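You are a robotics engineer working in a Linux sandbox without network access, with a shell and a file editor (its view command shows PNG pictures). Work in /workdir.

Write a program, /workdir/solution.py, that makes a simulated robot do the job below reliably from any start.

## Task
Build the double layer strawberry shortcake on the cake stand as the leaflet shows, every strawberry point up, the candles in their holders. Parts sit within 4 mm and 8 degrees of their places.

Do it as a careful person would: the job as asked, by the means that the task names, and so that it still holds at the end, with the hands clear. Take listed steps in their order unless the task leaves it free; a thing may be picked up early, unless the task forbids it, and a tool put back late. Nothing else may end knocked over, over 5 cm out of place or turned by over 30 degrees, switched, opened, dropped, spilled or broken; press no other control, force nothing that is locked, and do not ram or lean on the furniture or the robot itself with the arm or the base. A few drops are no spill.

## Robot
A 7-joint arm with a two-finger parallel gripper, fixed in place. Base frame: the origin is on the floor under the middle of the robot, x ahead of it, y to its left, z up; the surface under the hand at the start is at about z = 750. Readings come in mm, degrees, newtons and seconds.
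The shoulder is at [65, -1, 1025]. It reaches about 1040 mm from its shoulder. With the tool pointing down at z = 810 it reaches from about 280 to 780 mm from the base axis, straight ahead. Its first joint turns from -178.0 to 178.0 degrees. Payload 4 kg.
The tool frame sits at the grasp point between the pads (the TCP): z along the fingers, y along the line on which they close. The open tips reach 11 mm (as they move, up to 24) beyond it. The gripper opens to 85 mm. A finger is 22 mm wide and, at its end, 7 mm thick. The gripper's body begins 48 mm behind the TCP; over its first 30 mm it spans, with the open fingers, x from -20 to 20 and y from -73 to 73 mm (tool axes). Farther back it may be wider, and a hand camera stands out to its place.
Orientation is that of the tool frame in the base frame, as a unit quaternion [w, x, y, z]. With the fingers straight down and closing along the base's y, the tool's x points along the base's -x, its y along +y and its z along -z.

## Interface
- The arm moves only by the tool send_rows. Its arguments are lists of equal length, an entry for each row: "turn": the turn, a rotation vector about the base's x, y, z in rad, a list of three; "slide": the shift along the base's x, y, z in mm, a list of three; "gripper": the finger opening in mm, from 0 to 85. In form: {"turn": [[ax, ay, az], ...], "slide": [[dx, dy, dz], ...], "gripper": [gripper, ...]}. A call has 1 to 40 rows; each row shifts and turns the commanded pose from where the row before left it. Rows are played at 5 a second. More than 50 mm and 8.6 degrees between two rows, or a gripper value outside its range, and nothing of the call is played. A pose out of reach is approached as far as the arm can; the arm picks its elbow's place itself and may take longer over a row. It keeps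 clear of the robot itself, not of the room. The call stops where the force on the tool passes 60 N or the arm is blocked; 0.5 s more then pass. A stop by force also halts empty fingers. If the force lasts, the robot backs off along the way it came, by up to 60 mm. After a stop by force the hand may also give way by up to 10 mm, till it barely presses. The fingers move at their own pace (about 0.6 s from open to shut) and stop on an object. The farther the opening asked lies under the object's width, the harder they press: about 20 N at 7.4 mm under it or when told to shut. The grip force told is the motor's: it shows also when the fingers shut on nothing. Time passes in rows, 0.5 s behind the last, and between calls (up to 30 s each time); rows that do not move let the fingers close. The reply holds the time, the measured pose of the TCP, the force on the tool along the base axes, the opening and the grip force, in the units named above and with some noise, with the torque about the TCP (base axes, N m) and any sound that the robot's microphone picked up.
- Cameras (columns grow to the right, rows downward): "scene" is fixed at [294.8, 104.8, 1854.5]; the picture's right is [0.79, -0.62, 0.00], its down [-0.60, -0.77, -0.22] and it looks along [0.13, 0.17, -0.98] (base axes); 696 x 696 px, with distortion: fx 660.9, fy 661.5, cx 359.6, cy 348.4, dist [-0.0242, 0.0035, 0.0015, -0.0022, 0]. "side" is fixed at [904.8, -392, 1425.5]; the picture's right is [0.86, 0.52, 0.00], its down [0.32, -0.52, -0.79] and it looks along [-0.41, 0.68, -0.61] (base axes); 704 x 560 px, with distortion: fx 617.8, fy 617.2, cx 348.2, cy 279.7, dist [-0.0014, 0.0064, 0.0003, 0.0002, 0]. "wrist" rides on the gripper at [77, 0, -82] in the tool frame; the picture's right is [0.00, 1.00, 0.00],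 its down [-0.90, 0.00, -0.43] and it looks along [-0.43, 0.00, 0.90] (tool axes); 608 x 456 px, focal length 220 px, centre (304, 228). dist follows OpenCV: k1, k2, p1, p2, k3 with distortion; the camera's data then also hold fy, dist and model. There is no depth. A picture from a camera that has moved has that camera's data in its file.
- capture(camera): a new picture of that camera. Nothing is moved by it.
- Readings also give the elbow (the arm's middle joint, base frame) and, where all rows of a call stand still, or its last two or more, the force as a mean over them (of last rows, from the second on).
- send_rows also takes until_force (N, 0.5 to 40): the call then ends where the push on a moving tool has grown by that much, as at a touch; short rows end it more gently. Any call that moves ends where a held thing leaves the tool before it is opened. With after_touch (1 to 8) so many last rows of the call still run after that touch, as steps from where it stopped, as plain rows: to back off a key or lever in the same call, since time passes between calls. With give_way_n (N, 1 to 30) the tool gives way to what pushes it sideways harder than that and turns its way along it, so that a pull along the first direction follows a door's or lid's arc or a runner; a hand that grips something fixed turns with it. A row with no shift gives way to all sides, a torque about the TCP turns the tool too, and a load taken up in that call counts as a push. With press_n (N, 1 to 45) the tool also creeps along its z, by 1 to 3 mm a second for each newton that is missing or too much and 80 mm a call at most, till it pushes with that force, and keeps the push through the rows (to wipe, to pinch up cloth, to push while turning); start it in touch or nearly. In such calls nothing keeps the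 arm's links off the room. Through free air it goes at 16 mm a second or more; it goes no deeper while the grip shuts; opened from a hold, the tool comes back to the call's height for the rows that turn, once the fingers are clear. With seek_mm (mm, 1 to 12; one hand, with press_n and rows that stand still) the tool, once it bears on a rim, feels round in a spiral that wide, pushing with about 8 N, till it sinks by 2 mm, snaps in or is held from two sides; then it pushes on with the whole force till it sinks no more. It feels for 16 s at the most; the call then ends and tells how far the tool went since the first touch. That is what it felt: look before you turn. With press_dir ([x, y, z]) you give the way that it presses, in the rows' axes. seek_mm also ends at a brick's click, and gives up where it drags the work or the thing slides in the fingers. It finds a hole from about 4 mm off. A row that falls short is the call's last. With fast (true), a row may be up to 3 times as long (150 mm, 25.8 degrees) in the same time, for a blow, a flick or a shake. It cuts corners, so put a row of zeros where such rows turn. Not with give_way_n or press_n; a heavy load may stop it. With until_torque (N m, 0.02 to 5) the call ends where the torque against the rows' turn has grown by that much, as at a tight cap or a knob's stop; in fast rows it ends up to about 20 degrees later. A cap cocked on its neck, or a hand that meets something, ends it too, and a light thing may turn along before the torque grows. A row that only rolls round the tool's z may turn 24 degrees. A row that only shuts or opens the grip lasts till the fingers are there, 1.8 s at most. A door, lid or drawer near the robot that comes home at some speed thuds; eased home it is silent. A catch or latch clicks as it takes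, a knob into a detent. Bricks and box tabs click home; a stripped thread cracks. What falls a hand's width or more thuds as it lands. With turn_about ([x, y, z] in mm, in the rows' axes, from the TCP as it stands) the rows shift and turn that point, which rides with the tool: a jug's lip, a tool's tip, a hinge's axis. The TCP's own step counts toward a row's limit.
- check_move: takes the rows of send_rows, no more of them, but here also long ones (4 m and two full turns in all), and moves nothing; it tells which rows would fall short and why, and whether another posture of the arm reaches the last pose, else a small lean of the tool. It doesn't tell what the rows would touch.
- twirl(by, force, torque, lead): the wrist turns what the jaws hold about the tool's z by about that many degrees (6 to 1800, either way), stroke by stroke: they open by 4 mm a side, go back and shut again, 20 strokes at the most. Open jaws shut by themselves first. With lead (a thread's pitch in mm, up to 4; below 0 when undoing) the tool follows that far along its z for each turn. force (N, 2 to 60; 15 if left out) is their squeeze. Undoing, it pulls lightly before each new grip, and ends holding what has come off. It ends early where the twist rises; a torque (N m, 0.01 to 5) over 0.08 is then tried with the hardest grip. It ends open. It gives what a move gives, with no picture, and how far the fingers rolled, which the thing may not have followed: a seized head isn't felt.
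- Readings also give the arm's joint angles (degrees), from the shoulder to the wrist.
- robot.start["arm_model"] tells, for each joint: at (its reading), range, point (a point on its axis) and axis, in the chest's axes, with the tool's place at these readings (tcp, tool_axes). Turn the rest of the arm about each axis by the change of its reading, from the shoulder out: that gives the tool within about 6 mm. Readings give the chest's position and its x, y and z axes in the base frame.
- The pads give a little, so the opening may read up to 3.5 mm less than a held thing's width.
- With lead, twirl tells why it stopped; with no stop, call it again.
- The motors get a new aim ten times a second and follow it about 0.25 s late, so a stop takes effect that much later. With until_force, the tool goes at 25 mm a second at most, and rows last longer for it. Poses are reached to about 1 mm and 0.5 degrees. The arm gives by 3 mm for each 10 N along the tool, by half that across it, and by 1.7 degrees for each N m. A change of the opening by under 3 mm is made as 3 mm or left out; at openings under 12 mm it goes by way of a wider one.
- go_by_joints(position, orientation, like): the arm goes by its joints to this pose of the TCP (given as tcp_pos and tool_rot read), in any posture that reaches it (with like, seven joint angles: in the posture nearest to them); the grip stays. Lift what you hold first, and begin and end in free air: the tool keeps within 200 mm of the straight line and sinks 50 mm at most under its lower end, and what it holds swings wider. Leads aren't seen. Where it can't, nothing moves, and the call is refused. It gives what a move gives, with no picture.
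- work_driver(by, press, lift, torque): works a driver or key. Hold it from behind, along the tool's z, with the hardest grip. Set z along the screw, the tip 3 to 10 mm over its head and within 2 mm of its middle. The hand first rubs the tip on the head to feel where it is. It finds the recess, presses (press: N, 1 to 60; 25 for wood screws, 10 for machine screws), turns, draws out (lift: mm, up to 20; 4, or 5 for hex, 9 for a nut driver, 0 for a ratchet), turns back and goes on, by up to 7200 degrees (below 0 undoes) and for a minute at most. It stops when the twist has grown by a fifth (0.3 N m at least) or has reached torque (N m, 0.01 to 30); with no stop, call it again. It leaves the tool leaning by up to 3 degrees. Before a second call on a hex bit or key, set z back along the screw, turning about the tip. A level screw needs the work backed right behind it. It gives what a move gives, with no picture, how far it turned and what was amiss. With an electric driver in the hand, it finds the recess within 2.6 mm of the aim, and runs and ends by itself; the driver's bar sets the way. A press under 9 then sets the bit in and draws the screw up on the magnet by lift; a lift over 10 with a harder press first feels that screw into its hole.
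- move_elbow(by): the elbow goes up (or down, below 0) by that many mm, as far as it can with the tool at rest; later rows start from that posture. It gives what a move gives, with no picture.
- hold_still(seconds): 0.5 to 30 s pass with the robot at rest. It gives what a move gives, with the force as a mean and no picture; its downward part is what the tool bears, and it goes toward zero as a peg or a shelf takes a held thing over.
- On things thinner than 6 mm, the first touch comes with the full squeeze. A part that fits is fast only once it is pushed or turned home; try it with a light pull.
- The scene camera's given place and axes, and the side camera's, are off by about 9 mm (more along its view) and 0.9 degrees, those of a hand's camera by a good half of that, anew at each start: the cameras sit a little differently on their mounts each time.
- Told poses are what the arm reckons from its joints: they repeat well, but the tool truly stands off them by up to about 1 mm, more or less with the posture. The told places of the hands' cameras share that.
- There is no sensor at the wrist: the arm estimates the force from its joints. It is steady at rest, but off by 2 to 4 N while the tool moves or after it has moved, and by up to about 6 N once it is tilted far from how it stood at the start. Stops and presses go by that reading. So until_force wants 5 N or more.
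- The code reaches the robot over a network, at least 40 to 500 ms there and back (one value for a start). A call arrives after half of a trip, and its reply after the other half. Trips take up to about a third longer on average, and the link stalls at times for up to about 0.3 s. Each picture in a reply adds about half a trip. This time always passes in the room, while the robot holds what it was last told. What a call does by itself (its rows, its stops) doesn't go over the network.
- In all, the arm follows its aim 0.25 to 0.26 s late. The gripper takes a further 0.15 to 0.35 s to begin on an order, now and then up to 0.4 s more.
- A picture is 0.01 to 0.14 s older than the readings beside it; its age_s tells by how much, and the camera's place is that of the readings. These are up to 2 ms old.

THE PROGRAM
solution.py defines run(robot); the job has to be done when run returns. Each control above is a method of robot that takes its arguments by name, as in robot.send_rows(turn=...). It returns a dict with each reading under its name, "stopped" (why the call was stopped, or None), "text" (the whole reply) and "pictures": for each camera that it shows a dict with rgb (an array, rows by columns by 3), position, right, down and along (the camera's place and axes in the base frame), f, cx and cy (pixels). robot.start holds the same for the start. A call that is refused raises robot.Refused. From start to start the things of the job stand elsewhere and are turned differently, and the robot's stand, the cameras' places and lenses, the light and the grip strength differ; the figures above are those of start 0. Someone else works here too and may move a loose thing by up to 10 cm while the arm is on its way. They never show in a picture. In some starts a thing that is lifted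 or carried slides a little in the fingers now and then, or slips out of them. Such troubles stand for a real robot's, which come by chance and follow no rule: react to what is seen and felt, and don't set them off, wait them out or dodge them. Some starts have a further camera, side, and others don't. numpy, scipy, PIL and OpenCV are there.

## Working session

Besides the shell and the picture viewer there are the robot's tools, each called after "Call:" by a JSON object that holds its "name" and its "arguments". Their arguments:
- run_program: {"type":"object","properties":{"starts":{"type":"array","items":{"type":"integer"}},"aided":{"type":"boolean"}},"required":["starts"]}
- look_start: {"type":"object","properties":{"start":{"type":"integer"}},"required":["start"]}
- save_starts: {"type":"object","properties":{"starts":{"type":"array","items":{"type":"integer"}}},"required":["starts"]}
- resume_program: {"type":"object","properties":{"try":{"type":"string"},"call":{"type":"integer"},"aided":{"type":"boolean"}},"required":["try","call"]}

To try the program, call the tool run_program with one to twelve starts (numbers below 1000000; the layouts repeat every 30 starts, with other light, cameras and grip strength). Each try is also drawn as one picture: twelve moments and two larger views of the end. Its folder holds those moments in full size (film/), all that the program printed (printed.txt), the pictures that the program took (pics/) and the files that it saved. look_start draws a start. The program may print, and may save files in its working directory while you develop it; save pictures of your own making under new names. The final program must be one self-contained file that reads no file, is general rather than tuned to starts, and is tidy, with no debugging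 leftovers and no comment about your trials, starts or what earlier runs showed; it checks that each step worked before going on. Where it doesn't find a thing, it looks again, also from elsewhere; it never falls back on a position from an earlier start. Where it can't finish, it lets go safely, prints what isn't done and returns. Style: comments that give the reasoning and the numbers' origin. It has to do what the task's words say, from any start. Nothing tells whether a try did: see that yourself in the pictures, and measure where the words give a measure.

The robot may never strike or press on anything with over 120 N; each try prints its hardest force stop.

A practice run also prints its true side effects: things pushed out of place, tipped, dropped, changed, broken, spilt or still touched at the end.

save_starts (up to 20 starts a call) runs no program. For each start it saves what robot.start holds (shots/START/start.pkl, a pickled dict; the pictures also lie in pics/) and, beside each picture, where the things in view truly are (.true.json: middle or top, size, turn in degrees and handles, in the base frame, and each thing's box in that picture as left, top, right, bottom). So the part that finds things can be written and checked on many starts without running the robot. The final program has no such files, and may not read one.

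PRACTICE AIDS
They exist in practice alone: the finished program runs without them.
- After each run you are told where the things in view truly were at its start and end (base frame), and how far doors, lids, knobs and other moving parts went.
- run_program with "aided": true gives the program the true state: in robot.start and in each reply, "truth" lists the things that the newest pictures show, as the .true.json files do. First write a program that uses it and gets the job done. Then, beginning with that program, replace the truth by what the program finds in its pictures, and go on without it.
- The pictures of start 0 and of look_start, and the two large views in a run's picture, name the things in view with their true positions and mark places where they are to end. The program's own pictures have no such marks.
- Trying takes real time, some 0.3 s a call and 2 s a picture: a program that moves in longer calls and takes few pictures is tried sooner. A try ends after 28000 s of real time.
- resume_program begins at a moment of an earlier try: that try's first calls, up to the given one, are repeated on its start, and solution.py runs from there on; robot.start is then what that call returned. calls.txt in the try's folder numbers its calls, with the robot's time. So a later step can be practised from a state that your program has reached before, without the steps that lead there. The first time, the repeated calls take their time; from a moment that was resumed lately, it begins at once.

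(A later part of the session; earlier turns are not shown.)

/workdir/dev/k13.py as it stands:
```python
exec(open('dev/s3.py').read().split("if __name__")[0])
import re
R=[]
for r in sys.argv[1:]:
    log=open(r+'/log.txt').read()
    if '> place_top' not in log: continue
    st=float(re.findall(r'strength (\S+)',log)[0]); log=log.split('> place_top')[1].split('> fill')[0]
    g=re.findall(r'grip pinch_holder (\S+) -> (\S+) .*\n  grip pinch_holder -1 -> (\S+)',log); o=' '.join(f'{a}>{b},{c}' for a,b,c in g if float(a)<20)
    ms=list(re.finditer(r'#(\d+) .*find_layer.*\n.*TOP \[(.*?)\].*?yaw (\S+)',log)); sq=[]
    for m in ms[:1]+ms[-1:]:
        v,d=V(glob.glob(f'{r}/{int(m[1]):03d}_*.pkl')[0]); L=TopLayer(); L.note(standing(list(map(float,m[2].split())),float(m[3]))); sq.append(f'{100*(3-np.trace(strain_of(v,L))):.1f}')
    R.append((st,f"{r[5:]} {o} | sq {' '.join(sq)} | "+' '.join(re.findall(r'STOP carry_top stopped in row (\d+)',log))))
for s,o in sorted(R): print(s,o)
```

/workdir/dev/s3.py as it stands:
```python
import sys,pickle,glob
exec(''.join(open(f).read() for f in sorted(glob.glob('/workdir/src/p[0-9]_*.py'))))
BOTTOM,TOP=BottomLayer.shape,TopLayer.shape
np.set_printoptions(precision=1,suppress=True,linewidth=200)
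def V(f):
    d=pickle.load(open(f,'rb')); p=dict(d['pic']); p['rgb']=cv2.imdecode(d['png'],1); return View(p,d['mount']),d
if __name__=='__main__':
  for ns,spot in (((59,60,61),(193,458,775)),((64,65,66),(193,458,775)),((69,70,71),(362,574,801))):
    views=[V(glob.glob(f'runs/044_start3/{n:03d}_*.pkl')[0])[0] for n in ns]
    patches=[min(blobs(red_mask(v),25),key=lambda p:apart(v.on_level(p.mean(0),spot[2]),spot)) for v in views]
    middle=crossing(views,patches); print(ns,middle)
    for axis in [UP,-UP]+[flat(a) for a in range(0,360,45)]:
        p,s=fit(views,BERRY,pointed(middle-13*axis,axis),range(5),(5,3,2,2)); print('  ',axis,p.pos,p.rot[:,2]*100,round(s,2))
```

Call:
{"name": "run_program", "arguments": {"starts": [40,45,75,43,30,48,79,91,96,100,104,107], "aided": true}}

```text
start 40: the program ran to its end; ended at 858 s after 404 calls; force stops 0; side effects: none; picture: runs/070_start40/film.png
truly, at the start (base frame, mm): cake stand middle [556.0, 353.0, 777.0], turned -45.0 degrees; bottom sponge layer middle [372.0, 572.0, 825.0], turned -35.0 degrees; top sponge layer middle [775.0, 170.0, 816.0], turned -35.0 degrees; hulled strawberry middle [306.0, 337.0, 777.0], turned -45.0 degrees; hulled strawberry middle [327.0, 409.0, 777.0], turned 2.0 degrees; hulled strawberry middle [252.0, 385.0, 777.0], turned 49.0 degrees; hulled strawberry middle [276.0, 459.0, 777.0], turned 96.0 degrees; hulled strawberry middle [205.0, 439.0, 777.0], turned 143.0 degrees; hulled strawberry middle [221.0, 506.0, 777.0], turned -170.0 degrees; hulled strawberry middle [156.0, 492.0, 777.0], turned -123.0 degrees; hulled strawberry middle [539.0, 103.0, 777.0], turned -76.0 degrees; hulled strawberry middle [609.0, 122.0, 777.0], turned -29.0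 degrees; hulled strawberry middle [594.0, 56.0, 777.0], turned 18.0 degrees; hulled strawberry middle [659.0, 70.0, 777.0], turned 65.0 degrees; hulled strawberry middle [643.0, 3.0, 777.0], turned 112.0 degrees; hulled strawberry middle [714.0, 23.0, 777.0], turned 159.0 degrees
truly, at the end (base frame, mm): cake stand middle [556.0, 353.0, 777.0], turned -45.0 degrees; bottom sponge layer middle [556.0, 353.0, 821.0], turned -44.0 degrees; top sponge layer middle [557.0, 354.0, 883.0], turned -45.0 degrees; hulled strawberry middle [557.0, 278.0, 840.0], turned -66.0 degrees; hulled strawberry middle [503.0, 300.0, 840.0], turned -18.0 degrees; hulled strawberry middle [480.0, 354.0, 840.0], turned 29.0 degrees; hulled strawberry middle [502.0, 407.0, 840.0], turned 77.0 degrees; hulled strawberry middle [556.0, 430.0, 840.0], turned 115.0 degrees; hulled strawberry middle [610.0, 407.0, 840.0], turned 157.0 degrees; hulled strawberry middle [632.0, 355.0, 840.0], turned -166.0 degrees; hulled strawberry middle [610.0, 301.0, 840.0], turned -59.0 degrees; hulled strawberry middle [507.0, 404.0, 911.0], turned 0.0 degrees; hulled strawberry middle [626.0, 374.0, 911.0], turned 43.0 degrees; hulled strawberry middle [538.0, 285.0, 911.0], turned 88.0 degrees; hulled strawberry middle [576.0, 423.0, 911.0], turned 148.0 degrees; hulled strawberry middle [488.0, 335.0, 911.0], turned -169.0 degrees
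The cake is built.

start 45: the program ran to its end; ended at 904 s after 429 calls; force stops 0; side effects: none; picture: runs/070_start45/film.png
truly, at the start (base frame, mm): cake stand middle [541.0, 374.0, 777.0], turned -46.0 degrees; bottom sponge layer middle [361.0, 596.0, 825.0], turned -36.0 degrees; top sponge layer middle [758.0, 186.0, 816.0], turned -36.0 degrees; hulled strawberry middle [291.0, 361.0, 777.0], turned -46.0 degrees; hulled strawberry middle [314.0, 433.0, 777.0], turned 1.0 degrees; hulled strawberry middle [238.0, 410.0, 777.0], turned 48.0 degrees; hulled strawberry middle [263.0, 484.0, 777.0], turned 95.0 degrees; hulled strawberry middle [192.0, 465.0, 777.0], turned 142.0 degrees; hulled strawberry middle [209.0, 532.0, 777.0], turned -171.0 degrees; hulled strawberry middle [144.0, 519.0, 777.0], turned -124.0 degrees; hulled strawberry middle [520.0, 123.0, 777.0], turned -77.0 degrees; hulled strawberry middle [590.0, 141.0, 777.0], turned -30.0 degrees; hulled strawberry middle [574.0, 75.0, 777.0], turned 17.0 degrees; hulled strawberry middle [639.0, 88.0, 777.0], turned 64.0 degrees; hulled strawberry middle [622.0, 21.0, 777.0], turned 111.0 degrees; hulled strawberry middle [693.0, 41.0, 777.0], turned 158.0 degrees
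truly, at the end (base frame, mm): cake stand middle [541.0, 374.0, 777.0], turned -46.0 degrees; bottom sponge layer middle [542.0, 374.0, 821.0], turned -46.0 degrees; top sponge layer middle [542.0, 373.0, 883.0], turned -46.0 degrees; hulled strawberry middle [541.0, 298.0, 840.0], turned -69.0 degrees; hulled strawberry middle [487.0, 322.0, 840.0], turned -19.0 degrees; hulled strawberry middle [467.0, 376.0, 840.0], turned 27.0 degrees; hulled strawberry middle [489.0, 428.0, 840.0], turned 75.0 degrees; hulled strawberry middle [544.0, 449.0, 840.0], turned 113.0 degrees; hulled strawberry middle [597.0, 426.0, 840.0], turned 155.0 degrees; hulled strawberry middle [618.0, 372.0, 840.0], turned -166.0 degrees; hulled strawberry middle [595.0, 319.0, 840.0], turned -62.0 degrees; hulled strawberry middle [494.0, 424.0, 911.0], turned 0.0 degrees; hulled strawberry middle [611.0, 391.0, 911.0], turned 42.0 degrees; hulled strawberry middle [522.0, 306.0, 911.0], turned 87.0 degrees; hulled strawberry middle [563.0, 442.0, 911.0], turned 148.0 degrees; hulled strawberry middle [473.0, 355.0, 911.0], turned -169.0 degrees
The cake is built.

start 75: the program ran to its end; ended at 789 s after 439 calls; force stops 0; side effects: none; picture: runs/070_start75/film.png
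truly, at the start (base frame, mm): cake stand middle [541.0, 374.0, 777.0], turned -46.0 degrees; bottom sponge layer middle [361.0, 596.0, 825.0], turned -36.0 degrees; top sponge layer middle [758.0, 186.0, 816.0], turned -36.0 degrees; hulled strawberry middle [291.0, 361.0, 777.0], turned -46.0 degrees; hulled strawberry middle [314.0, 433.0, 777.0], turned 1.0 degrees; hulled strawberry middle [238.0, 410.0, 777.0], turned 48.0 degrees; hulled strawberry middle [263.0, 484.0, 777.0], turned 95.0 degrees; hulled strawberry middle [192.0, 465.0, 777.0], turned 142.0 degrees; hulled strawberry middle [209.0, 532.0, 777.0], turned -171.0 degrees; hulled strawberry middle [144.0, 519.0, 777.0], turned -124.0 degrees; hulled strawberry middle [520.0, 123.0, 777.0], turned -77.0 degrees; hulled strawberry middle [590.0, 141.0, 777.0], turned -30.0 degrees; hulled strawberry middle [574.0, 75.0, 777.0], turned 17.0 degrees; hulled strawberry middle [639.0, 88.0, 777.0], turned 64.0 degrees; hulled strawberry middle [622.0, 21.0, 777.0], turned 111.0 degrees; hulled strawberry middle [693.0, 41.0, 777.0], turned 158.0 degrees
truly, at the end (base frame, mm): cake stand middle [541.0, 374.0, 777.0], turned -46.0 degrees; bottom sponge layer middle [542.0, 374.0, 821.0], turned -46.0 degrees; top sponge layer middle [542.0, 374.0, 883.0], turned -46.0 degrees; hulled strawberry middle [541.0, 298.0, 840.0], turned -68.0 degrees; hulled strawberry middle [488.0, 321.0, 840.0], turned -20.0 degrees; hulled strawberry middle [467.0, 375.0, 840.0], turned 27.0 degrees; hulled strawberry middle [489.0, 428.0, 840.0], turned 75.0 degrees; hulled strawberry middle [545.0, 450.0, 840.0], turned 113.0 degrees; hulled strawberry middle [598.0, 427.0, 840.0], turned 156.0 degrees;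 hulled strawberry middle [618.0, 372.0, 840.0], turned -166.0 degrees; hulled strawberry middle [595.0, 320.0, 840.0], turned -62.0 degrees; hulled strawberry middle [493.0, 426.0, 911.0], turned -1.0 degrees; hulled strawberry middle [612.0, 392.0, 911.0], turned 42.0 degrees; hulled strawberry middle [522.0, 305.0, 911.0], turned 89.0 degrees; hulled strawberry middle [562.0, 443.0, 911.0], turned 148.0 degrees; hulled strawberry middle [472.0, 356.0, 911.0], turned -169.0 degrees
The cake is built.

start 43: the program ran to its end; ended at 935 s after 448 calls; force stops 0; side effects: none; picture: runs/070_start43/film.png
truly, at the start (base frame, mm): cake stand middle [547.0, 365.0, 777.0], turned -45.0 degrees; bottom sponge layer middle [363.0, 584.0, 825.0], turned -35.0 degrees; top sponge layer middle [767.0, 181.0, 816.0], turned -35.0 degrees; hulled strawberry middle [298.0, 349.0, 777.0], turned -45.0 degrees; hulled strawberry middle [319.0, 421.0, 777.0], turned 2.0 degrees; hulled strawberry middle [244.0, 397.0, 777.0], turned 49.0 degrees; hulled strawberry middle [268.0, 471.0, 777.0], turned 96.0 degrees; hulled strawberry middle [197.0, 451.0, 777.0], turned 143.0 degrees; hulled strawberry middle [212.0, 518.0, 777.0], turned -170.0 degrees; hulled strawberry middle [148.0, 504.0, 777.0], turned -123.0 degrees; hulled strawberry middle [530.0, 114.0, 777.0], turned -76.0 degrees; hulled strawberry middle [600.0, 133.0, 777.0], turned -29.0 degrees; hulled strawberry middle [585.0, 67.0, 777.0], turned 18.0 degrees; hulled strawberry middle [650.0, 81.0, 777.0], turned 65.0 degrees; hulled strawberry middle [633.0, 14.0, 777.0], turned 112.0 degrees; hulled strawberry middle [705.0, 34.0, 777.0], turned 159.0 degrees
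truly, at the end (base frame, mm): cake stand middle [548.0, 365.0, 777.0], turned -45.0 degrees; bottom sponge layer middle [548.0, 366.0, 821.0], turned -45.0 degrees; top sponge layer middle [547.0, 364.0, 883.0], turned -44.0 degrees; hulled strawberry middle [549.0, 289.0, 840.0], turned -66.0 degrees; hulled strawberry middle [495.0, 312.0, 840.0], turned -19.0 degrees; hulled strawberry middle [473.0, 366.0, 840.0], turned 28.0 degrees; hulled strawberry middle [495.0, 419.0, 840.0], turned 76.0 degrees; hulled strawberry middle [549.0, 441.0, 840.0], turned 115.0 degrees; hulled strawberry middle [602.0, 419.0, 840.0], turned 158.0 degrees; hulled strawberry middle [624.0, 365.0, 840.0], turned -165.0 degrees; hulled strawberry middle [603.0, 312.0, 840.0], turned -60.0 degrees; hulled strawberry middle [498.0, 412.0, 911.0], turned 0.0 degrees; hulled strawberry middle [616.0, 385.0, 911.0], turned 44.0 degrees; hulled strawberry middle [528.0, 295.0, 911.0], turned 89.0 degrees; hulled strawberry middle [566.0, 433.0, 911.0], turned 150.0 degrees; hulled strawberry middle [479.0, 343.0, 911.0], turned -168.0 degrees
The cake is built.

start 30: the program ran to its end; ended at 766 s after 421 calls; force stops 0; side effects: none; picture: runs/070_start30/film.png
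truly, at the start (base frame, mm): cake stand middle [547.0, 365.0, 777.0], turned -45.0 degrees; bottom sponge layer middle [363.0, 584.0, 825.0], turned -35.0 degrees; top sponge layer middle [767.0, 181.0, 816.0], turned -35.0 degrees; hulled strawberry middle [298.0, 349.0, 777.0], turned -45.0 degrees; hulled strawberry middle [319.0, 421.0, 777.0], turned 2.0 degrees; hulled strawberry middle [244.0, 397.0, 777.0], turned 49.0 degrees; hulled strawberry middle [268.0, 471.0, 777.0], turned 96.0 degrees; hulled strawberry middle [197.0, 451.0, 777.0], turned 143.0 degrees; hulled strawberry middle [212.0, 518.0, 777.0], turned -170.0 degrees; hulled strawberry middle [148.0, 504.0, 777.0], turned -123.0 degrees; hulled strawberry middle [530.0, 114.0, 777.0], turned -76.0 degrees; hulled strawberry middle [600.0, 133.0, 777.0], turned -29.0 degrees; hulled strawberry middle [585.0, 67.0, 777.0], turned 18.0 degrees; hulled strawberry middle [650.0, 81.0, 777.0], turned 65.0 degrees; hulled strawberry middle [633.0, 14.0, 777.0], turned 112.0 degrees; hulled strawberry middle [705.0, 34.0, 777.0], turned 159.0 degrees
truly, at the end (base frame, mm): cake stand middle [547.0, 365.0, 777.0], turned -45.0 degrees; bottom sponge layer middle [548.0, 365.0, 821.0], turned -45.0 degrees; top sponge layer middle [547.0, 365.0, 883.0], turned -45.0 degrees; hulled strawberry middle [548.0, 289.0, 840.0], turned -68.0 degrees; hulled strawberry middle [493.0, 311.0, 840.0], turned -18.0 degrees; hulled strawberry middle [471.0, 366.0, 840.0], turned 28.0 degrees; hulled strawberry middle [494.0, 419.0, 840.0], turned 76.0 degrees; hulled strawberry middle [548.0, 441.0, 840.0], turned 115.0 degrees; hulled strawberry middle [602.0, 417.0, 840.0], turned 157.0 degrees;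 hulled strawberry middle [623.0, 364.0, 840.0], turned -166.0 degrees; hulled strawberry middle [601.0, 311.0, 840.0], turned -60.0 degrees; hulled strawberry middle [497.0, 415.0, 911.0], turned -1.0 degrees; hulled strawberry middle [617.0, 383.0, 911.0], turned 43.0 degrees; hulled strawberry middle [529.0, 296.0, 911.0], turned 87.0 degrees; hulled strawberry middle [566.0, 433.0, 911.0], turned 150.0 degrees; hulled strawberry middle [477.0, 347.0, 911.0], turned -167.0 degrees
The cake is built.

start 48: the program ran to its end; ended at 760 s after 407 calls; force stops 0; side effects: none; picture: runs/070_start48/film.png
truly, at the start (base frame, mm): cake stand middle [547.0, 365.0, 777.0], turned -45.0 degrees; bottom sponge layer middle [363.0, 584.0, 825.0], turned -35.0 degrees; top sponge layer middle [767.0, 181.0, 816.0], turned -35.0 degrees; hulled strawberry middle [298.0, 349.0, 777.0], turned -45.0 degrees; hulled strawberry middle [319.0, 421.0, 777.0], turned 2.0 degrees; hulled strawberry middle [244.0, 397.0, 777.0], turned 49.0 degrees; hulled strawberry middle [268.0, 471.0, 777.0], turned 96.0 degrees; hulled strawberry middle [197.0, 451.0, 777.0], turned 143.0 degrees; hulled strawberry middle [212.0, 518.0, 777.0], turned -170.0 degrees; hulled strawberry middle [148.0, 504.0, 777.0], turned -123.0 degrees; hulled strawberry middle [530.0, 114.0, 777.0], turned -76.0 degrees; hulled strawberry middle [600.0, 133.0, 777.0], turned -29.0 degrees; hulled strawberry middle [585.0, 67.0, 777.0], turned 18.0 degrees; hulled strawberry middle [650.0, 81.0, 777.0], turned 65.0 degrees; hulled strawberry middle [633.0, 14.0, 777.0], turned 112.0 degrees; hulled strawberry middle [705.0, 34.0, 777.0], turned 159.0 degrees
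truly, at the end (base frame, mm): cake stand middle [547.0, 365.0, 777.0], turned -45.0 degrees; bottom sponge layer middle [548.0, 365.0, 821.0], turned -45.0 degrees; top sponge layer middle [548.0, 365.0, 883.0], turned -45.0 degrees; hulled strawberry middle [548.0, 289.0, 840.0], turned -67.0 degrees; hulled strawberry middle [495.0, 311.0, 840.0], turned -19.0 degrees; hulled strawberry middle [472.0, 366.0, 840.0], turned 28.0 degrees; hulled strawberry middle [494.0, 419.0, 840.0], turned 75.0 degrees; hulled strawberry middle [548.0, 441.0, 840.0], turned 115.0 degrees; hulled strawberry middle [601.0, 418.0, 840.0], turned 157.0 degrees; hulled strawberry middle [624.0, 365.0, 840.0], turned -165.0 degrees; hulled strawberry middle [601.0, 311.0, 840.0], turned -60.0 degrees; hulled strawberry middle [497.0, 417.0, 911.0], turned 0.0 degrees; hulled strawberry middle [618.0, 385.0, 911.0], turned 43.0 degrees; hulled strawberry middle [530.0, 295.0, 911.0], turned 88.0 degrees; hulled strawberry middle [567.0, 435.0, 911.0], turned 148.0 degrees; hulled strawberry middle [479.0, 346.0, 911.0], turned -168.0 degrees
The cake is built.

start 79: the program ran to its end; ended at 835 s after 411 calls; force stops 0; side effects: none; picture: runs/070_start79/film.png
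truly, at the start (base frame, mm): cake stand middle [547.0, 365.0, 777.0], turned -45.0 degrees; bottom sponge layer middle [363.0, 584.0, 825.0], turned -35.0 degrees; top sponge layer middle [767.0, 181.0, 816.0], turned -35.0 degrees; hulled strawberry middle [298.0, 349.0, 777.0], turned -45.0 degrees; hulled strawberry middle [319.0, 421.0, 777.0], turned 2.0 degrees; hulled strawberry middle [244.0, 397.0, 777.0], turned 49.0 degrees; hulled strawberry middle [268.0, 471.0, 777.0], turned 96.0 degrees; hulled strawberry middle [197.0, 451.0, 777.0], turned 143.0 degrees; hulled strawberry middle [212.0, 518.0, 777.0], turned -170.0 degrees; hulled strawberry middle [148.0, 504.0, 777.0], turned -123.0 degrees; hulled strawberry middle [530.0, 114.0, 777.0], turned -76.0 degrees; hulled strawberry middle [600.0, 133.0, 777.0], turned -29.0 degrees; hulled strawberry middle [585.0, 67.0, 777.0], turned 18.0 degrees; hulled strawberry middle [650.0, 81.0, 777.0], turned 65.0 degrees; hulled strawberry middle [633.0, 14.0, 777.0], turned 112.0 degrees; hulled strawberry middle [705.0, 34.0, 777.0], turned 159.0 degrees
truly, at the end (base frame, mm): cake stand middle [547.0, 365.0, 777.0], turned -45.0 degrees; bottom sponge layer middle [549.0, 365.0, 821.0], turned -45.0 degrees; top sponge layer middle [548.0, 365.0, 883.0], turned -45.0 degrees; hulled strawberry middle [549.0, 290.0, 840.0], turned -67.0 degrees; hulled strawberry middle [495.0, 312.0, 840.0], turned -19.0 degrees; hulled strawberry middle [472.0, 366.0, 840.0], turned 28.0 degrees; hulled strawberry middle [494.0, 419.0, 840.0], turned 76.0 degrees; hulled strawberry middle [548.0, 441.0, 840.0], turned 115.0 degrees; hulled strawberry middle [603.0, 418.0, 840.0], turned 157.0 degrees;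 hulled strawberry middle [623.0, 364.0, 840.0], turned -165.0 degrees; hulled strawberry middle [602.0, 310.0, 840.0], turned -60.0 degrees; hulled strawberry middle [498.0, 417.0, 911.0], turned 0.0 degrees; hulled strawberry middle [617.0, 383.0, 911.0], turned 43.0 degrees; hulled strawberry middle [529.0, 296.0, 911.0], turned 89.0 degrees; hulled strawberry middle [567.0, 434.0, 911.0], turned 149.0 degrees; hulled strawberry middle [479.0, 346.0, 911.0], turned -169.0 degrees
Stopped, as a candle would not go into its holder. Not done: the candles, the last check

start 91: the program ran to its end; ended at 804 s after 463 calls; force stops 0; side effects: none; picture: runs/070_start91/film.png
truly, at the start (base frame, mm): cake stand middle [544.0, 365.0, 777.0], turned -45.0 degrees; bottom sponge layer middle [361.0, 585.0, 825.0], turned -35.0 degrees; top sponge layer middle [763.0, 181.0, 816.0], turned -35.0 degrees; hulled strawberry middle [295.0, 349.0, 777.0], turned -45.0 degrees; hulled strawberry middle [316.0, 421.0, 777.0], turned 2.0 degrees; hulled strawberry middle [241.0, 397.0, 777.0], turned 49.0 degrees; hulled strawberry middle [265.0, 472.0, 777.0], turned 96.0 degrees; hulled strawberry middle [194.0, 452.0, 777.0], turned 143.0 degrees; hulled strawberry middle [210.0, 519.0, 777.0], turned -170.0 degrees; hulled strawberry middle [145.0, 505.0, 777.0], turned -123.0 degrees; hulled strawberry middle [526.0, 114.0, 777.0], turned -76.0 degrees; hulled strawberry middle [596.0, 133.0, 777.0], turned -29.0 degrees; hulled strawberry middle [581.0, 67.0, 777.0], turned 18.0 degrees; hulled strawberry middle [646.0, 81.0, 777.0], turned 65.0 degrees; hulled strawberry middle [630.0, 14.0, 777.0], turned 112.0 degrees; hulled strawberry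 middle [701.0, 34.0, 777.0], turned 159.0 degrees
truly, at the end (base frame, mm): cake stand middle [481.0, 360.0, 777.0], turned -46.0 degrees; bottom sponge layer middle [481.0, 359.0, 821.0], turned -45.0 degrees; top sponge layer middle [494.0, 381.0, 883.0], turned -48.0 degrees; hulled strawberry middle [481.0, 284.0, 840.0], turned -65.0 degrees; hulled strawberry middle [433.0, 315.0, 843.0], turned -18.0 degrees; hulled strawberry middle [404.0, 359.0, 840.0], turned 32.0 degrees; hulled strawberry middle [431.0, 421.0, 843.0], turned 79.0 degrees; hulled strawberry middle [482.0, 436.0, 840.0], turned 119.0 degrees; hulled strawberry middle [536.0, 413.0, 840.0], turned 160.0 degrees; hulled strawberry middle [562.0, 367.0, 843.0], turned -164.0 degrees; hulled strawberry middle [535.0, 306.0, 840.0], turned -59.0 degrees; hulled strawberry middle [445.0, 434.0, 911.0], turned -2.0 degrees; hulled strawberry middle [563.0, 396.0, 911.0], turned 43.0 degrees; hulled strawberry middle [472.0, 312.0, 911.0], turned 87.0 degrees; hulled strawberry middle [515.0, 449.0, 911.0], turned 148.0 degrees; hulled strawberry middle [423.0, 365.0, 911.0], turned -167.0 degrees
Stopped, as a candle does not stand in its holder. Not done: the last check

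start 96: the program ran to its end; ended at 887 s after 417 calls; force stops 0; side effects: none; picture: runs/070_start96/film.png
truly, at the start (base frame, mm): cake stand middle [547.0, 365.0, 777.0], turned -45.0 degrees; bottom sponge layer middle [363.0, 584.0, 825.0], turned -35.0 degrees; top sponge layer middle [767.0, 181.0, 816.0], turned -35.0 degrees; hulled strawberry middle [298.0, 349.0, 777.0], turned -45.0 degrees; hulled strawberry middle [319.0, 421.0, 777.0], turned 2.0 degrees; hulled strawberry middle [244.0, 397.0, 777.0], turned 49.0 degrees; hulled strawberry middle [268.0, 471.0, 777.0], turned 96.0 degrees; hulled strawberry middle [197.0, 451.0, 777.0], turned 143.0 degrees; hulled strawberry middle [212.0, 518.0, 777.0], turned -170.0 degrees; hulled strawberry middle [148.0, 504.0, 777.0], turned -123.0 degrees; hulled strawberry middle [530.0, 114.0, 777.0], turned -76.0 degrees; hulled strawberry middle [600.0, 133.0, 777.0], turned -29.0 degrees; hulled strawberry middle [585.0, 67.0, 777.0], turned 18.0 degrees; hulled strawberry middle [650.0, 81.0, 777.0], turned 65.0 degrees; hulled strawberry middle [633.0, 14.0, 777.0], turned 112.0 degrees; hulled strawberry middle [705.0, 34.0, 777.0], turned 159.0 degrees
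truly, at the end (base frame, mm): cake stand middle [547.0, 365.0, 777.0], turned -45.0 degrees; bottom sponge layer middle [548.0, 365.0, 821.0], turned -45.0 degrees; top sponge layer middle [548.0, 365.0, 883.0], turned -46.0 degrees; hulled strawberry middle [547.0, 289.0, 840.0], turned -68.0 degrees; hulled strawberry middle [494.0, 311.0, 840.0], turned -19.0 degrees; hulled strawberry middle [472.0, 365.0, 840.0], turned 28.0 degrees; hulled strawberry middle [495.0, 419.0, 840.0], turned 75.0 degrees; hulled strawberry middle [547.0, 441.0, 840.0], turned 115.0 degrees; hulled strawberry middle [602.0, 418.0, 840.0], turned 156.0 degrees; hulled strawberry middle [623.0, 365.0, 840.0], turned -166.0 degrees; hulled strawberry middle [600.0, 311.0, 840.0], turned -60.0 degrees; hulled strawberry middle [497.0, 416.0, 911.0], turned -1.0 degrees; hulled strawberry middle [617.0, 383.0, 911.0], turned 43.0 degrees; hulled strawberry middle [529.0, 295.0, 911.0], turned 88.0 degrees; hulled strawberry middle [567.0, 434.0, 911.0], turned 150.0 degrees; hulled strawberry middle [477.0, 347.0, 911.0], turned -168.0 degrees
The cake is built.

start 100: the program ran to its end; ended at 534 s after 287 calls; force stops 0; side effects: none; picture: runs/070_start100/film.png
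truly, at the start (base frame, mm): cake stand middle [556.0, 353.0, 777.0], turned -45.0 degrees; bottom sponge layer middle [372.0, 572.0, 825.0], turned -35.0 degrees; top sponge layer middle [775.0, 170.0, 816.0], turned -35.0 degrees; hulled strawberry middle [306.0, 337.0, 777.0], turned -45.0 degrees; hulled strawberry middle [327.0, 409.0, 777.0], turned 2.0 degrees; hulled strawberry middle [252.0, 385.0, 777.0], turned 49.0 degrees; hulled strawberry middle [276.0, 459.0, 777.0], turned 96.0 degrees; hulled strawberry middle [205.0, 439.0, 777.0], turned 143.0 degrees; hulled strawberry middle [221.0, 506.0, 777.0], turned -170.0 degrees; hulled strawberry middle [156.0, 492.0, 777.0], turned -123.0 degrees; hulled strawberry middle [539.0, 103.0, 777.0], turned -76.0 degrees; hulled strawberry middle [609.0, 122.0, 777.0], turned -29.0 degrees; hulled strawberry middle [594.0, 56.0, 777.0], turned 18.0 degrees; hulled strawberry middle [659.0, 70.0, 777.0], turned 65.0 degrees; hulled strawberry middle [643.0, 3.0, 777.0], turned 112.0 degrees; hulled strawberry middle [714.0, 23.0, 777.0], turned 159.0 degrees
truly, at the end (base frame, mm): cake stand middle [556.0, 353.0, 777.0], turned -45.0 degrees; bottom sponge layer middle [556.0, 354.0, 821.0], turned -45.0 degrees; top sponge layer middle [646.0, 197.0, 845.0], turned -52.0 degrees; hulled strawberry middle [556.0, 278.0, 840.0], turned -68.0 degrees; hulled strawberry middle [502.0, 299.0, 840.0], turned -19.0 degrees; hulled strawberry middle [479.0, 354.0, 840.0], turned 28.0 degrees; hulled strawberry middle [502.0, 408.0, 840.0], turned 76.0 degrees; hulled strawberry middle [557.0, 430.0, 840.0], turned 116.0 degrees; hulled strawberry middle [609.0, 408.0, 840.0], turned 157.0 degrees; hulled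 strawberry middle [632.0, 354.0, 840.0], turned -165.0 degrees; hulled strawberry middle [609.0, 299.0, 840.0], turned -60.0 degrees; hulled strawberry middle [608.0, 119.0, 777.0], turned -28.0 degrees; hulled strawberry middle [594.0, 56.0, 777.0], turned 18.0 degrees; hulled strawberry middle [659.0, 70.0, 777.0], turned 65.0 degrees; hulled strawberry middle [643.0, 3.0, 777.0], turned 112.0 degrees; hulled strawberry middle [714.0, 23.0, 777.0], turned 159.0 degrees
Stopped, as a sponge layer was not found lying level. Not done: the top layer, the six upper berries, the candles, the last check

start 104: the program ran to its end; ended at 873 s after 429 calls; force stops 0; side effects: none; picture: runs/070_start104/film.png
truly, at the start (base frame, mm): cake stand middle [545.0, 370.0, 777.0], turned -45.0 degrees; bottom sponge layer middle [361.0, 588.0, 825.0], turned -35.0 degrees; top sponge layer middle [765.0, 187.0, 816.0], turned -35.0 degrees; hulled strawberry middle [296.0, 353.0, 777.0], turned -45.0 degrees; hulled strawberry middle [317.0, 425.0, 777.0], turned 2.0 degrees; hulled strawberry middle [242.0, 401.0, 777.0], turned 49.0 degrees; hulled strawberry middle [265.0, 475.0, 777.0], turned 96.0 degrees; hulled strawberry middle [194.0, 455.0, 777.0], turned 143.0 degrees; hulled strawberry middle [210.0, 522.0, 777.0], turned -170.0 degrees; hulled strawberry middle [145.0, 507.0, 777.0], turned -123.0 degrees; hulled strawberry middle [529.0, 119.0, 777.0], turned -76.0 degrees; hulled strawberry middle [599.0, 138.0, 777.0], turned -29.0 degrees; hulled strawberry middle [584.0, 72.0, 777.0], turned 18.0 degrees; hulled strawberry middle [649.0, 87.0, 777.0], turned 65.0 degrees; hulled strawberry middle [633.0, 19.0, 777.0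], turned 112.0 degrees; hulled strawberry middle [704.0, 40.0, 777.0], turned 159.0 degrees
truly, at the end (base frame, mm): cake stand middle [545.0, 370.0, 777.0], turned -45.0 degrees; bottom sponge layer middle [545.0, 370.0, 821.0], turned -45.0 degrees; top sponge layer middle [546.0, 370.0, 883.0], turned -45.0 degrees; hulled strawberry middle [546.0, 294.0, 840.0], turned -68.0 degrees; hulled strawberry middle [492.0, 316.0, 840.0], turned -19.0 degrees; hulled strawberry middle [468.0, 371.0, 840.0], turned 29.0 degrees; hulled strawberry middle [491.0, 424.0, 840.0], turned 76.0 degrees; hulled strawberry middle [545.0, 446.0, 840.0], turned 115.0 degrees; hulled strawberry middle [599.0, 423.0, 840.0], turned 157.0 degrees; hulled strawberry middle [620.0, 370.0, 840.0], turned -165.0 degrees; hulled strawberry middle [599.0, 316.0, 840.0], turned -60.0 degrees; hulled strawberry middle [494.0, 420.0, 911.0], turned 0.0 degrees; hulled strawberry middle [615.0, 389.0, 911.0], turned 43.0 degrees; hulled strawberry middle [527.0, 300.0, 911.0], turned 88.0 degrees; hulled strawberry middle [564.0, 440.0, 911.0], turned 150.0 degrees; hulled strawberry middle [476.0, 351.0, 911.0], turned -168.0 degrees
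The cake is built.

start 107: the program ran to its end; ended at 774 s after 436 calls; force stops 0; side effects: none; picture: runs/070_start107/film.png
truly, at the start (base frame, mm): cake stand middle [547.0, 365.0, 777.0], turned -45.0 degrees; bottom sponge layer middle [363.0, 584.0, 825.0], turned -35.0 degrees; top sponge layer middle [767.0, 181.0, 816.0], turned -35.0 degrees; hulled strawberry middle [298.0, 349.0, 777.0], turned -45.0 degrees; hulled strawberry middle [319.0, 421.0, 777.0], turned 2.0 degrees; hulled strawberry middle [244.0, 397.0, 777.0], turned 49.0 degrees; hulled strawberry middle [268.0, 471.0, 777.0], turned 96.0 degrees; hulled strawberry middle [197.0, 451.0, 777.0], turned 143.0 degrees; hulled strawberry middle [212.0, 518.0, 777.0], turned -170.0 degrees; hulled strawberry middle [148.0, 504.0, 777.0], turned -123.0 degrees; hulled strawberry middle [530.0, 114.0, 777.0], turned -76.0 degrees; hulled strawberry middle [600.0, 133.0, 777.0], turned -29.0 degrees; hulled strawberry middle [585.0, 67.0, 777.0], turned 18.0 degrees; hulled strawberry middle [650.0, 81.0, 777.0], turned 65.0 degrees; hulled strawberry middle [633.0, 14.0, 777.0], turned 112.0 degrees; hulled strawberry middle [705.0, 34.0, 777.0], turned 159.0 degrees
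truly, at the end (base frame, mm): cake stand middle [547.0, 365.0, 777.0], turned -45.0 degrees; bottom sponge layer middle [546.0, 364.0, 821.0], turned -45.0 degrees; top sponge layer middle [547.0, 366.0, 883.0], turned -45.0 degrees; hulled strawberry middle [547.0, 289.0, 840.0], turned -71.0 degrees; hulled strawberry middle [493.0, 311.0, 840.0], turned -19.0 degrees; hulled strawberry middle [472.0, 365.0, 840.0], turned 28.0 degrees; hulled strawberry middle [493.0, 419.0, 840.0], turned 76.0 degrees; hulled strawberry middle [546.0, 441.0, 840.0], turned 115.0 degrees; hulled strawberry middle [601.0, 418.0, 840.0], turned 157.0 degrees; hulled strawberry middle [623.0, 365.0, 840.0], turned -165.0 degrees; hulled strawberry middle [600.0, 311.0, 840.0], turned -59.0 degrees; hulled strawberry middle [496.0, 416.0, 911.0], turned -1.0 degrees; hulled strawberry middle [616.0, 386.0, 911.0], turned 44.0 degrees; hulled strawberry middle [528.0, 296.0, 911.0], turned 87.0 degrees; hulled strawberry middle [565.0, 436.0, 911.0], turned 150.0 degrees; hulled strawberry middle [478.0, 347.0, 911.0], turned -168.0 degrees
The cake is built.
```

```bash
cd /workdir; sed -n '/> place_candle/,$p' runs/070_start79/log.txt | cut -c1-165 | tail -48
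```

```text
#69 c378 t750 pick_candle [383.1, 269.1, 890.3] w21.6/0.0 F [1.6, 0.5, 1.7]
    fit pick_candle CANDLE_TOP [382.2 268.4 771.2] moved [-0.7 -0.7  0. ] yaw 0.0 tilt 0.0 share 0.93 
  grip take_candle 0.0 -> 7.6/27.6 Fz 0.7
> insert_candle c384 t761
#70 c386 t766 insert_candle [555.6, 337.4, 984.9] w7.6/27.7 F [-0.3, -0.8, 2.0]
    fit approach TOP [548.6 364.7 895. ] moved [-0.2  0.6  0. ] yaw -45.3 tilt 0.0 share 0.45 | vs truth [ 0.6 -0.3  0. ] tilt 0 yaw -45.0
    lead 9.5 off 0.6
    fit insert_candle CANDLE_END [556.8 337.3 929.1] moved [ 1.6 -0.5 -0. ] yaw 0.5 tilt 0.3 share 0.82 
> feel_candle c386 t766
  STOP feel_candle stopped in row 18: the force on the tool changed by as much  [365.5, 583.9, 846.9] 7.6 27.6
#71 c390 t777 feel_candle [364.8, 583.8, 866.7] w7.6/27.5 F [1.1, 0.9, -1.3]
    fit feel_candle CANDLE_END [365.1 582.8 810. ] moved [ 0.6 -1.4 -0. ] yaw 24.2 tilt 0.1 share 0.77 
    fit feel_candle CANDLE [365.1 582.5 810. ] moved [-0.1 -0.3 -0. ] yaw 24.2 tilt 0.8 share 0.73 
  = feel_candle [-1.1  0.9 56.7] yaw 33.5 axis [   1.6    0.2 -100. ] []
#72 c392 t782 insert_candle [555.4, 338.8, 980.6] w7.6/27.1 F [0.6, 0.9, -1.1]
    fit approach TOP [548.5 364.9 895. ] moved [-0.3  0.8  0. ] yaw -45.3 tilt 0.0 share 0.43 | vs truth [ 0.5 -0.1  0. ] tilt 0 yaw -45.0
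    lead 8.9 off 0.8
    fit insert_candle CANDLE_END [557.1 339.2 923.9] moved [1.3 1.3 0. ] yaw 0.6 tilt 0.0 share 0.84 
> feel_candle c392 t782
  STOP feel_candle stopped in row 20: the force on the tool changed by as much  [363.3, 585.2, 847.1] 7.6 27.8
#73 c396 t794 feel_candle [363.2, 584.7, 866.7] w7.6/27.9 F [1.0, 1.3, -0.4]
    fit feel_candle CANDLE_END [363.9 584.4 809.8] moved [-0.   0.3  0. ] yaw 24.4 tilt 0.1 share 0.68 
    fit feel_candle CANDLE [363.7 584.3 809.8] moved [-0.2 -0.1 -0. ] yaw 24.4 tilt 0.2 share 0.76 
  = feel_candle [-1.1  0.6 56.9] yaw 33.5 axis [   1.5    0.4 -100. ] []
#74 c398 t798 insert_candle [556.3, 338.7, 981.4] w7.6/28.2 F [0.6, 0.4, -0.5]
    fit approach TOP [548.5 364.8 895. ] moved [-0.3  0.6  0. ] yaw -45.3 tilt 0.0 share 0.41 | vs truth [ 0.5 -0.2  0. ] tilt 0 yaw -45.0
    lead 9.0 off 0.7
    fit insert_candle CANDLE_END [557.7 339.  924.5] moved [ 1.2  1.2 -0. ] yaw 0.3 tilt 0.2 share 0.84 
> feel_candle c398 t798
  STOP feel_candle stopped in row 18: the force on the tool changed by as much  [363.7, 585.5, 847.1] 7.6 27.3
#75 c402 t810 feel_candle [363.1, 585.2, 866.6] w7.6/27.2 F [1.2, -0.1, -1.0]
    fit feel_candle CANDLE_END [363.8 585.  809.7] moved [ 0.3  0.4 -0. ] yaw 24.4 tilt 0.2 share 0.70 
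    fit feel_candle CANDLE [363.7 584.6 809.7] moved [-0.  -0.4  0. ] yaw 24.4 tilt 0.1 share 0.69 
  = feel_candle [-1.   0.8 56.9] yaw 33.5 axis [   1.5   -0.1 -100. ] []
#76 c404 t814 insert_candle [555.9, 338.7, 981.2] w7.6/27.3 F [-0.2, 2.1, 0.8]
    fit approach TOP [548.7 364.6 895. ] moved [-0.1  0.5  0. ] yaw -45.3 tilt 0.0 share 0.40 | vs truth [ 0.7 -0.4  0. ] tilt 0 yaw -45.0
    lead 9.3 off 0.5
    fit insert_candle CANDLE_END [557.8 339.1 924.3] moved [1.3 1.2 0. ] yaw 0.6 tilt 0.3 share 0.84 
> feel_candle c404 t814
  STOP feel_candle stopped in row 19: the force on the tool changed by as much  [363.7, 584.9, 847.0] 7.6 27.9
#77 c408 t826 feel_candle [363.5, 584.8, 866.7] w7.6/27.9 F [0.5, 0.8, -0.3]
    fit feel_candle CANDLE_END [363.9 584.3 809.9] moved [-0.3 -0.  -0. ] yaw 24.5 tilt 0.1 share 0.76 
    fit feel_candle CANDLE [363.8 584.  809.9] moved [-0.1 -0.3 -0. ] yaw 24.5 tilt 0.2 share 0.72 
  = feel_candle [-1.4  0.6 56.8] yaw 33.5 axis [   1.8   -0.2 -100. ] []
  RAISE insert_candle Trouble('a candle would not go into its holder')
  RAISE place_candle Trouble('a candle would not go into its holder')
  STOP let_go stopped in row 16: the force on the tool changed by as much  [363.9, 584.8, 847.0] 7.6 27.4
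  grip let_go 19.6 -> 19.6/0.1 Fz 1.5
```

```bash
cd /workdir; sed -n '/> place_candle/,$p' runs/070_start91/log.txt | cut -c1-165 | grep -v "fit check_berries" | tail -70
```

```text
> place_candle c395 t692
#69 c397 t697 pick_candle [448.4, 199.9, 943.9] w21.7/0.0 F [1.2, 2.0, 0.4]
    fit pick_candle CANDLE_TOP [448.8 199.6 771. ] moved [0.5 0.  0. ] yaw 0.0 tilt 0.0 share 0.92 
  grip take_candle 0.0 -> 8.0/32.9 Fz 0.1
> insert_candle c403 t708
#70 c405 t712 insert_candle [499.9, 380.1, 980.1] w8.0/33.0 F [1.3, -0.6, -0.7]
    fit approach TOP [480.6 360.7 894.8] moved [ 0.2 -0.   0. ] yaw -44.9 tilt 0.0 share 0.37 | vs truth [-0.4 -0.3 -0.2] tilt 0 yaw -45.0
    lead 8.6 off 0.2
    fit insert_candle CANDLE_END [499.2 380.  924.2] moved [-0.1 -0.1  0. ] yaw 0.1 tilt 0.5 share 0.81 
    fit fit_holders TOP [480.3 360.6 894.8] moved [-0.1 -0.1  0. ] yaw -44.9 tilt 0.0 share 0.59 | vs truth [-0.7 -0.4 -0.2] tilt 0 yaw -45.0
  grip insert_candle 18.0 -> 18.5/0.1 Fz 1.7
#71 c413 t725 place_candle [500.8, 380.8, 1006.5] w18.5/0.1 F [2.5, 1.2, -0.4]
    fit seated CANDLE_TOP [499.6 380.3 896. ] moved [0.2 0.5 0. ] yaw 0.0 tilt 0.0 share 0.95 
> place_candle c413 t725
#72 c415 t728 pick_candle [412.6, 234.2, 948.4] w22.4/0.1 F [1.9, 0.7, 0.1]
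    fit pick_candle CANDLE_TOP [413.1 233.9 771. ] moved [ 0.1 -1.   0. ] yaw 0.0 tilt 0.0 share 0.91 
  grip take_candle 0.0 -> 8.0/32.7 Fz -0.7
> insert_candle c419 t737
#73 c421 t742 insert_candle [487.2, 334.5, 990.4] w8.0/33.0 F [2.0, 0.1, 1.6]
    fit approach TOP [489.5 378.4 894.8] moved [ 0.1 -0.3  0. ] yaw -46.7 tilt 0.0 share 0.49 | vs truth [-1.5  0.4 -1.2] tilt 0 yaw -47.0
    lead 10.5 off 20.0
#74 c423 t745 find_layer [431.7, 324.1, 1006.3] w8.0/32.6 F [2.7, 1.5, -1.8]
    fit find_layer TOP [490.4 378.4 894.8] moved [ 1.  -0.3  0. ] yaw -46.8 tilt 0.0 share 0.60 | vs truth [-0.6  0.4 -1.2] tilt 0 yaw -47.0
    lead 7.3 off 20.3
#75 c425 t746 find_layer [441.2, 340.6, 1005.1] w8.0/32.8 F [2.8, -1.6, -0.9]
    fit find_layer TOP [490.4 378.2 894.8] moved [ 0.  -0.2  0. ] yaw -46.7 tilt 0.0 share 0.59 | vs truth [-0.6  0.2 -1.2] tilt 0 yaw -47.0
    lead 11.1 off 0.2
#76 c427 t750 insert_candle [498.1, 352.2, 979.9] w8.0/32.6 F [0.6, 0.7, 0.8]
    fit insert_candle CANDLE_END [498.2 352.6 924. ] moved [0.  0.5 0. ] yaw 60.4 tilt 0.3 share 0.83 
    fit fit_holders TOP [489.7 378.3 894.8] moved [-0.7  0.1  0. ] yaw -46.7 tilt 0.0 share 0.73 | vs truth [-1.3  0.3 -1.2] tilt 0 yaw -47.0
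  grip insert_candle 18.0 -> 18.5/0.0 Fz 0.1
#77 c434 t760 place_candle [496.8, 351.7, 1007.4] w18.5/0.1 F [0.5, -0.1, -1.1]
    fit seated CANDLE_TOP [496.5 351.8 896. ] moved [ 0.7 -0.1  0. ] yaw 0.0 tilt 0.0 share 0.94 
> place_candle c434 t760
#78 c436 t764 pick_candle [378.1, 270.1, 937.8] w22.4/0.0 F [1.7, 0.6, -0.1]
    fit pick_candle CANDLE_TOP [377.3 269.8 771. ] moved [-0.7 -0.5  0. ] yaw 0.0 tilt 0.0 share 0.93 
  grip take_candle 0.0 -> 8.0/32.8 Fz 0.0
> insert_candle c442 t775
#79 c444 t780 insert_candle [464.7, 386.0, 986.3] w8.0/32.9 F [0.0, -0.3, 0.1]
    fit approach TOP [493.2 380.5 894.8] moved [-0.2 -0.6  0. ] yaw -47.4 tilt 0.0 share 0.47 | vs truth [-0.8 -0.5 -0.2] tilt 0 yaw -48.0
    lead 10.1 off 3.6
    fit insert_candle CANDLE_END [464.6 386.5 930. ] moved [ 0.4  0.3 -0. ] yaw 60.1 tilt 0.2 share 0.80 
    fit fit_holders TOP [492.8 380.4 894.8] moved [2.4 2.3 0. ] yaw -46.7 tilt 0.0 share 0.56 | vs truth [-1.2 -0.6 -0.2] tilt 0 yaw -48.0
  grip insert_candle 18.0 -> 18.5/0.1 Fz 1.5
#80 c452 t792 place_candle [468.0, 388.3, 1007.4] w18.5/0.1 F [0.8, 0.4, -1.3]
    fit seated CANDLE_TOP [468.4 389.1 896. ] moved [1.5 0.9 0. ] yaw 0.0 tilt 0.0 share 0.90 
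> check_cake c452 t792
> check_berries c452 t792
#81 c454 t794 check_berries [439.2, 338.1, 1032.6] w85.0/0.1 F [3.8, 1.2, -0.3]
    fit approach TOP [493.9 380.8 894.8] moved [ 0.5 -0.4  0. ] yaw -47.3 tilt 0.0 share 0.55 | vs truth [-0.1 -0.2 -0.2] tilt 0 yaw -48.0
    lead 9.0 off 4.3
#82 c456 t796 find_layer [441.9, 340.7, 1006.4] w85.0/0.0 F [1.5, 0.8, -0.4]
    fit find_layer TOP [493.7 380.8 894.8] moved [ 0.3 -0.4  0. ] yaw -47.3 tilt 0.0 share 0.55 | vs truth [-0.3 -0.2 -0.2] tilt 0 yaw -48.0
    lead 8.2 off 4.2
#83 c458 t798 find_layer [444.6, 342.8, 1005.2] w85.0/0.0 F [1.3, 1.0, -1.0]
    fit find_layer TOP [493.6 380.8 894.8] moved [-0.1  0.   0. ] yaw -47.3 tilt 0.0 share 0.53 | vs truth [-0.4 -0.2 -0.2] tilt 0 yaw -48.0
    lead 9.2 off 0.1
#84 c460 t801 check_berries [442.0, 341.8, 1032.6] w85.0/0.0 F [1.7, 1.5, -0.2]
#85 c462 t803 check_cake [482.8, 382.4, 1042.7] w85.0/0.2 F [1.1, 0.6, -1.7]
    fit seated CANDLE_TOP [513.  399.4 896. ] moved [ 0.4 -0.5  0. ] yaw 0.0 tilt 0.0 share 0.94 
    fit seated CANDLE_TOP [499.  354.4 896. ] moved [-0.1 -0.2  0. ] yaw 0.0 tilt 0.0 share 0.93 
    fit seated CANDLE_TOP [468.3 388.9 896. ] moved [-1.9 -2.   0. ] yaw 0.0 tilt 0.0 share 0.91 
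  RAISE check_cake Trouble('a candle does not stand in its holder')
```

```bash
cd /workdir; sed -n '/> place_top/,$p' runs/070_start100/log.txt | cut -c1-165 | grep -v strain_of | head -60; python dev/k13.py runs/070_*
```

```text
> place_top c263 t488
> pinch_holder c263 t488
#48 c265 t494 pinch_holder [787.3, 188.1, 879.1] w26.5/0.0 F [0.1, -2.0, -0.3]
    fit approach TOP [774.9 169.8 828. ] moved [-0.1 -0.1  0. ] yaw -34.7 tilt 0.0 share 0.58 | vs truth [-0.1 -0.2  0. ] tilt 0 yaw -35.0
    lead 11.4 off 0.2
    fit fit_holders TOP [774.6 169.6 828. ] moved [-0.4 -0.3  0. ] yaw -34.8 tilt 0.0 share 0.53 | vs truth [-0.4 -0.4  0. ] tilt 0 yaw -35.0
  grip pinch_holder 11.2 -> 14.7/9.7 Fz 0.2
  grip pinch_holder -1 -> 13.7/6.8 Fz 0.3
  STOP carry_top stopped in row 21: the held thing left the tool; the command [588.9, 247.4, 1003.3] 11.1 0.0
  grip carry_top -1 -> 11.1/0.0 Fz -2.4
  grip carry_top 26.0 -> 26.0/0.0 Fz -2.4
  grip carry_top -1 -> 26.0/0.0 Fz -2.3
#49 c278 t518 find_layer [536.3, 227.8, 1006.1] w84.8/0.1 F [-0.6, -0.8, -0.1]
    fit find_layer TOP [580.6 264.5 894.8] moved [-0.   0.7  0. ] yaw -46.2 tilt 0.0 share 0.24 | vs truth [-65.4  67.5  37.8] tilt 40 yaw -52.0
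    lead 3.6 off 17.5
#50 c280 t521 find_layer [580.7, 152.2, 1006.0] w84.8/0.2 F [0.0, -1.0, -0.9]
    fit find_layer TOP [671.3 165.3 894.8] moved [0.2 0.1 0. ] yaw -32.3 tilt 0.0 share 0.27 | vs truth [ 25.3 -31.7  37.8] tilt 40 yaw -52.0
    lead 5.1 off 30.3
#51 c282 t525 find_layer [545.7, 232.9, 1100.3] w84.8/0.0 F [-0.1, -1.0, -0.2]
    fit find_layer TOP [641.1 217.9 894.8] moved [0.5 0.1 0. ] yaw -12.7 tilt 0.0 share 0.24 | vs truth [-4.9 20.9 37.8] tilt 40 yaw -52.0
    lead 4.3 off 55.4
#52 c284 t529 find_layer [512.4, 301.8, 1005.6] w84.8/0.1 F [0.5, -1.2, 0.0]
    fit find_layer TOP [597.4 306.3 894.8] moved [1.3 0.1 0. ] yaw 9.0 tilt 0.0 share 0.21 | vs truth [-48.6 109.3  37.8] tilt 40 yaw -52.0
    lead 4.3 off 41.3
#53 c286 t532 find_layer [513.3, 302.2, 1006.0] w84.8/0.1 F [0.6, -0.4, -0.6]
    fit find_layer TOP [567.4 313.6 894.8] moved [ 1.2 -1.6  0. ] yaw -70.5 tilt 0.0 share 0.20 | vs truth [-78.6 116.6  37.8] tilt 40 yaw -52.0
    lead 3.8 off 19.6
  RAISE place_top Trouble('a sponge layer was not found lying level')
17.1 070_start107 10.9>14.8/8.4,14.0/6.2 10.5>14.8/9.7,13.6/7.0 | sq 0.0 0.0 | 
21.6 070_start100 11.2>14.7/9.7,13.7/6.8 | sq 1.8 5.5 | 21
22.9 070_start79 11.3>14.7/10.3,13.6/7.1 | sq 0.0 0.0 | 
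26.5 070_start91 11.5>13.6/16.1,12.2/9.6 | sq 0.0 0.0 | 
26.6 070_start43 11.5>14.4/14.3,12.9/9.3 | sq 4.2 4.0 | 30
30.4 070_start96 11.5>14.4/11.8,13.3/6.9 | sq 0.0 0.0 | 
32.8 070_start40 11.5>14.1/17.4,12.5/12.1 | sq 1.3 1.4 | 39
32.8 070_start45 11.5>14.1/17.2,12.9/6.1 11.2>14.1/16.1,12.3/10.5 | sq 3.0 3.1 | 
33.2 070_start104 11.5>12.9/9.2,12.3/7.7 | sq 0.1 0.1 | 
34.4 070_start30 11.5>13.9/18.0,12.9/7.3 | sq 0.0 0.0 | 
35.1 070_start48 11.5>14.4/14.2,13.3/8.8 | sq 0.0 0.0 | 
35.4 070_start75 11.5>13.9/19.1,12.5/11.9 | sq 1.1 1.2 | 
```

```bash
cd /workdir; grep -n "" runs/070_start100/calls.txt | sed -n '264,276p' | cut -c1-200; grep -l -E "holder|HOLDERS" dev/[efg]*.py; ls notes* *.md 2>/dev/null; for r in runs/06[567]_start* runs/070*; do grep -h "RAISE place_berry" $r/log.txt | sed "s/.*Dropped/$(basename $r) /"; done | awk '{k=$0; sub(/^[^ ]+ /,"",k); a[k]=a[k]" "$1} END{for(k in a) print k, a[k]}' | sed 's/_start/:/g'
```

```text
264:264 493.8 s send_rows
265:265 493.9 s capture
266:266 496.4 s send_rows
267:267 497.6 s send_rows
268:268 498.9 s send_rows
269:269 500.1 s send_rows
270:270 501.2 s send_rows
271:271 502.3 s hold_still
272:272 507.0 s send_rows
273:273 508.1 s hold_still
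274:274 509.8 s send_rows
275:275 512.0 s hold_still
276:276 513.8 s send_rows
dev/e5.py
('the berry cannot be taken from above')  066:49
('there was no berry between the fingers')  066:30 066:43
('the berry is not in the fingers')  066:30
('what was held slipped out of the fingers')  065:36 065:36 065:36 065:36 065:36 066:40 067:75
('the berry is no longer where it was')  065:36 065:41 065:42 066:46 067:34 067:35 067:42 067:44 067:49 070:107
('the berry does not stand in its place')  065:36 065:36
```

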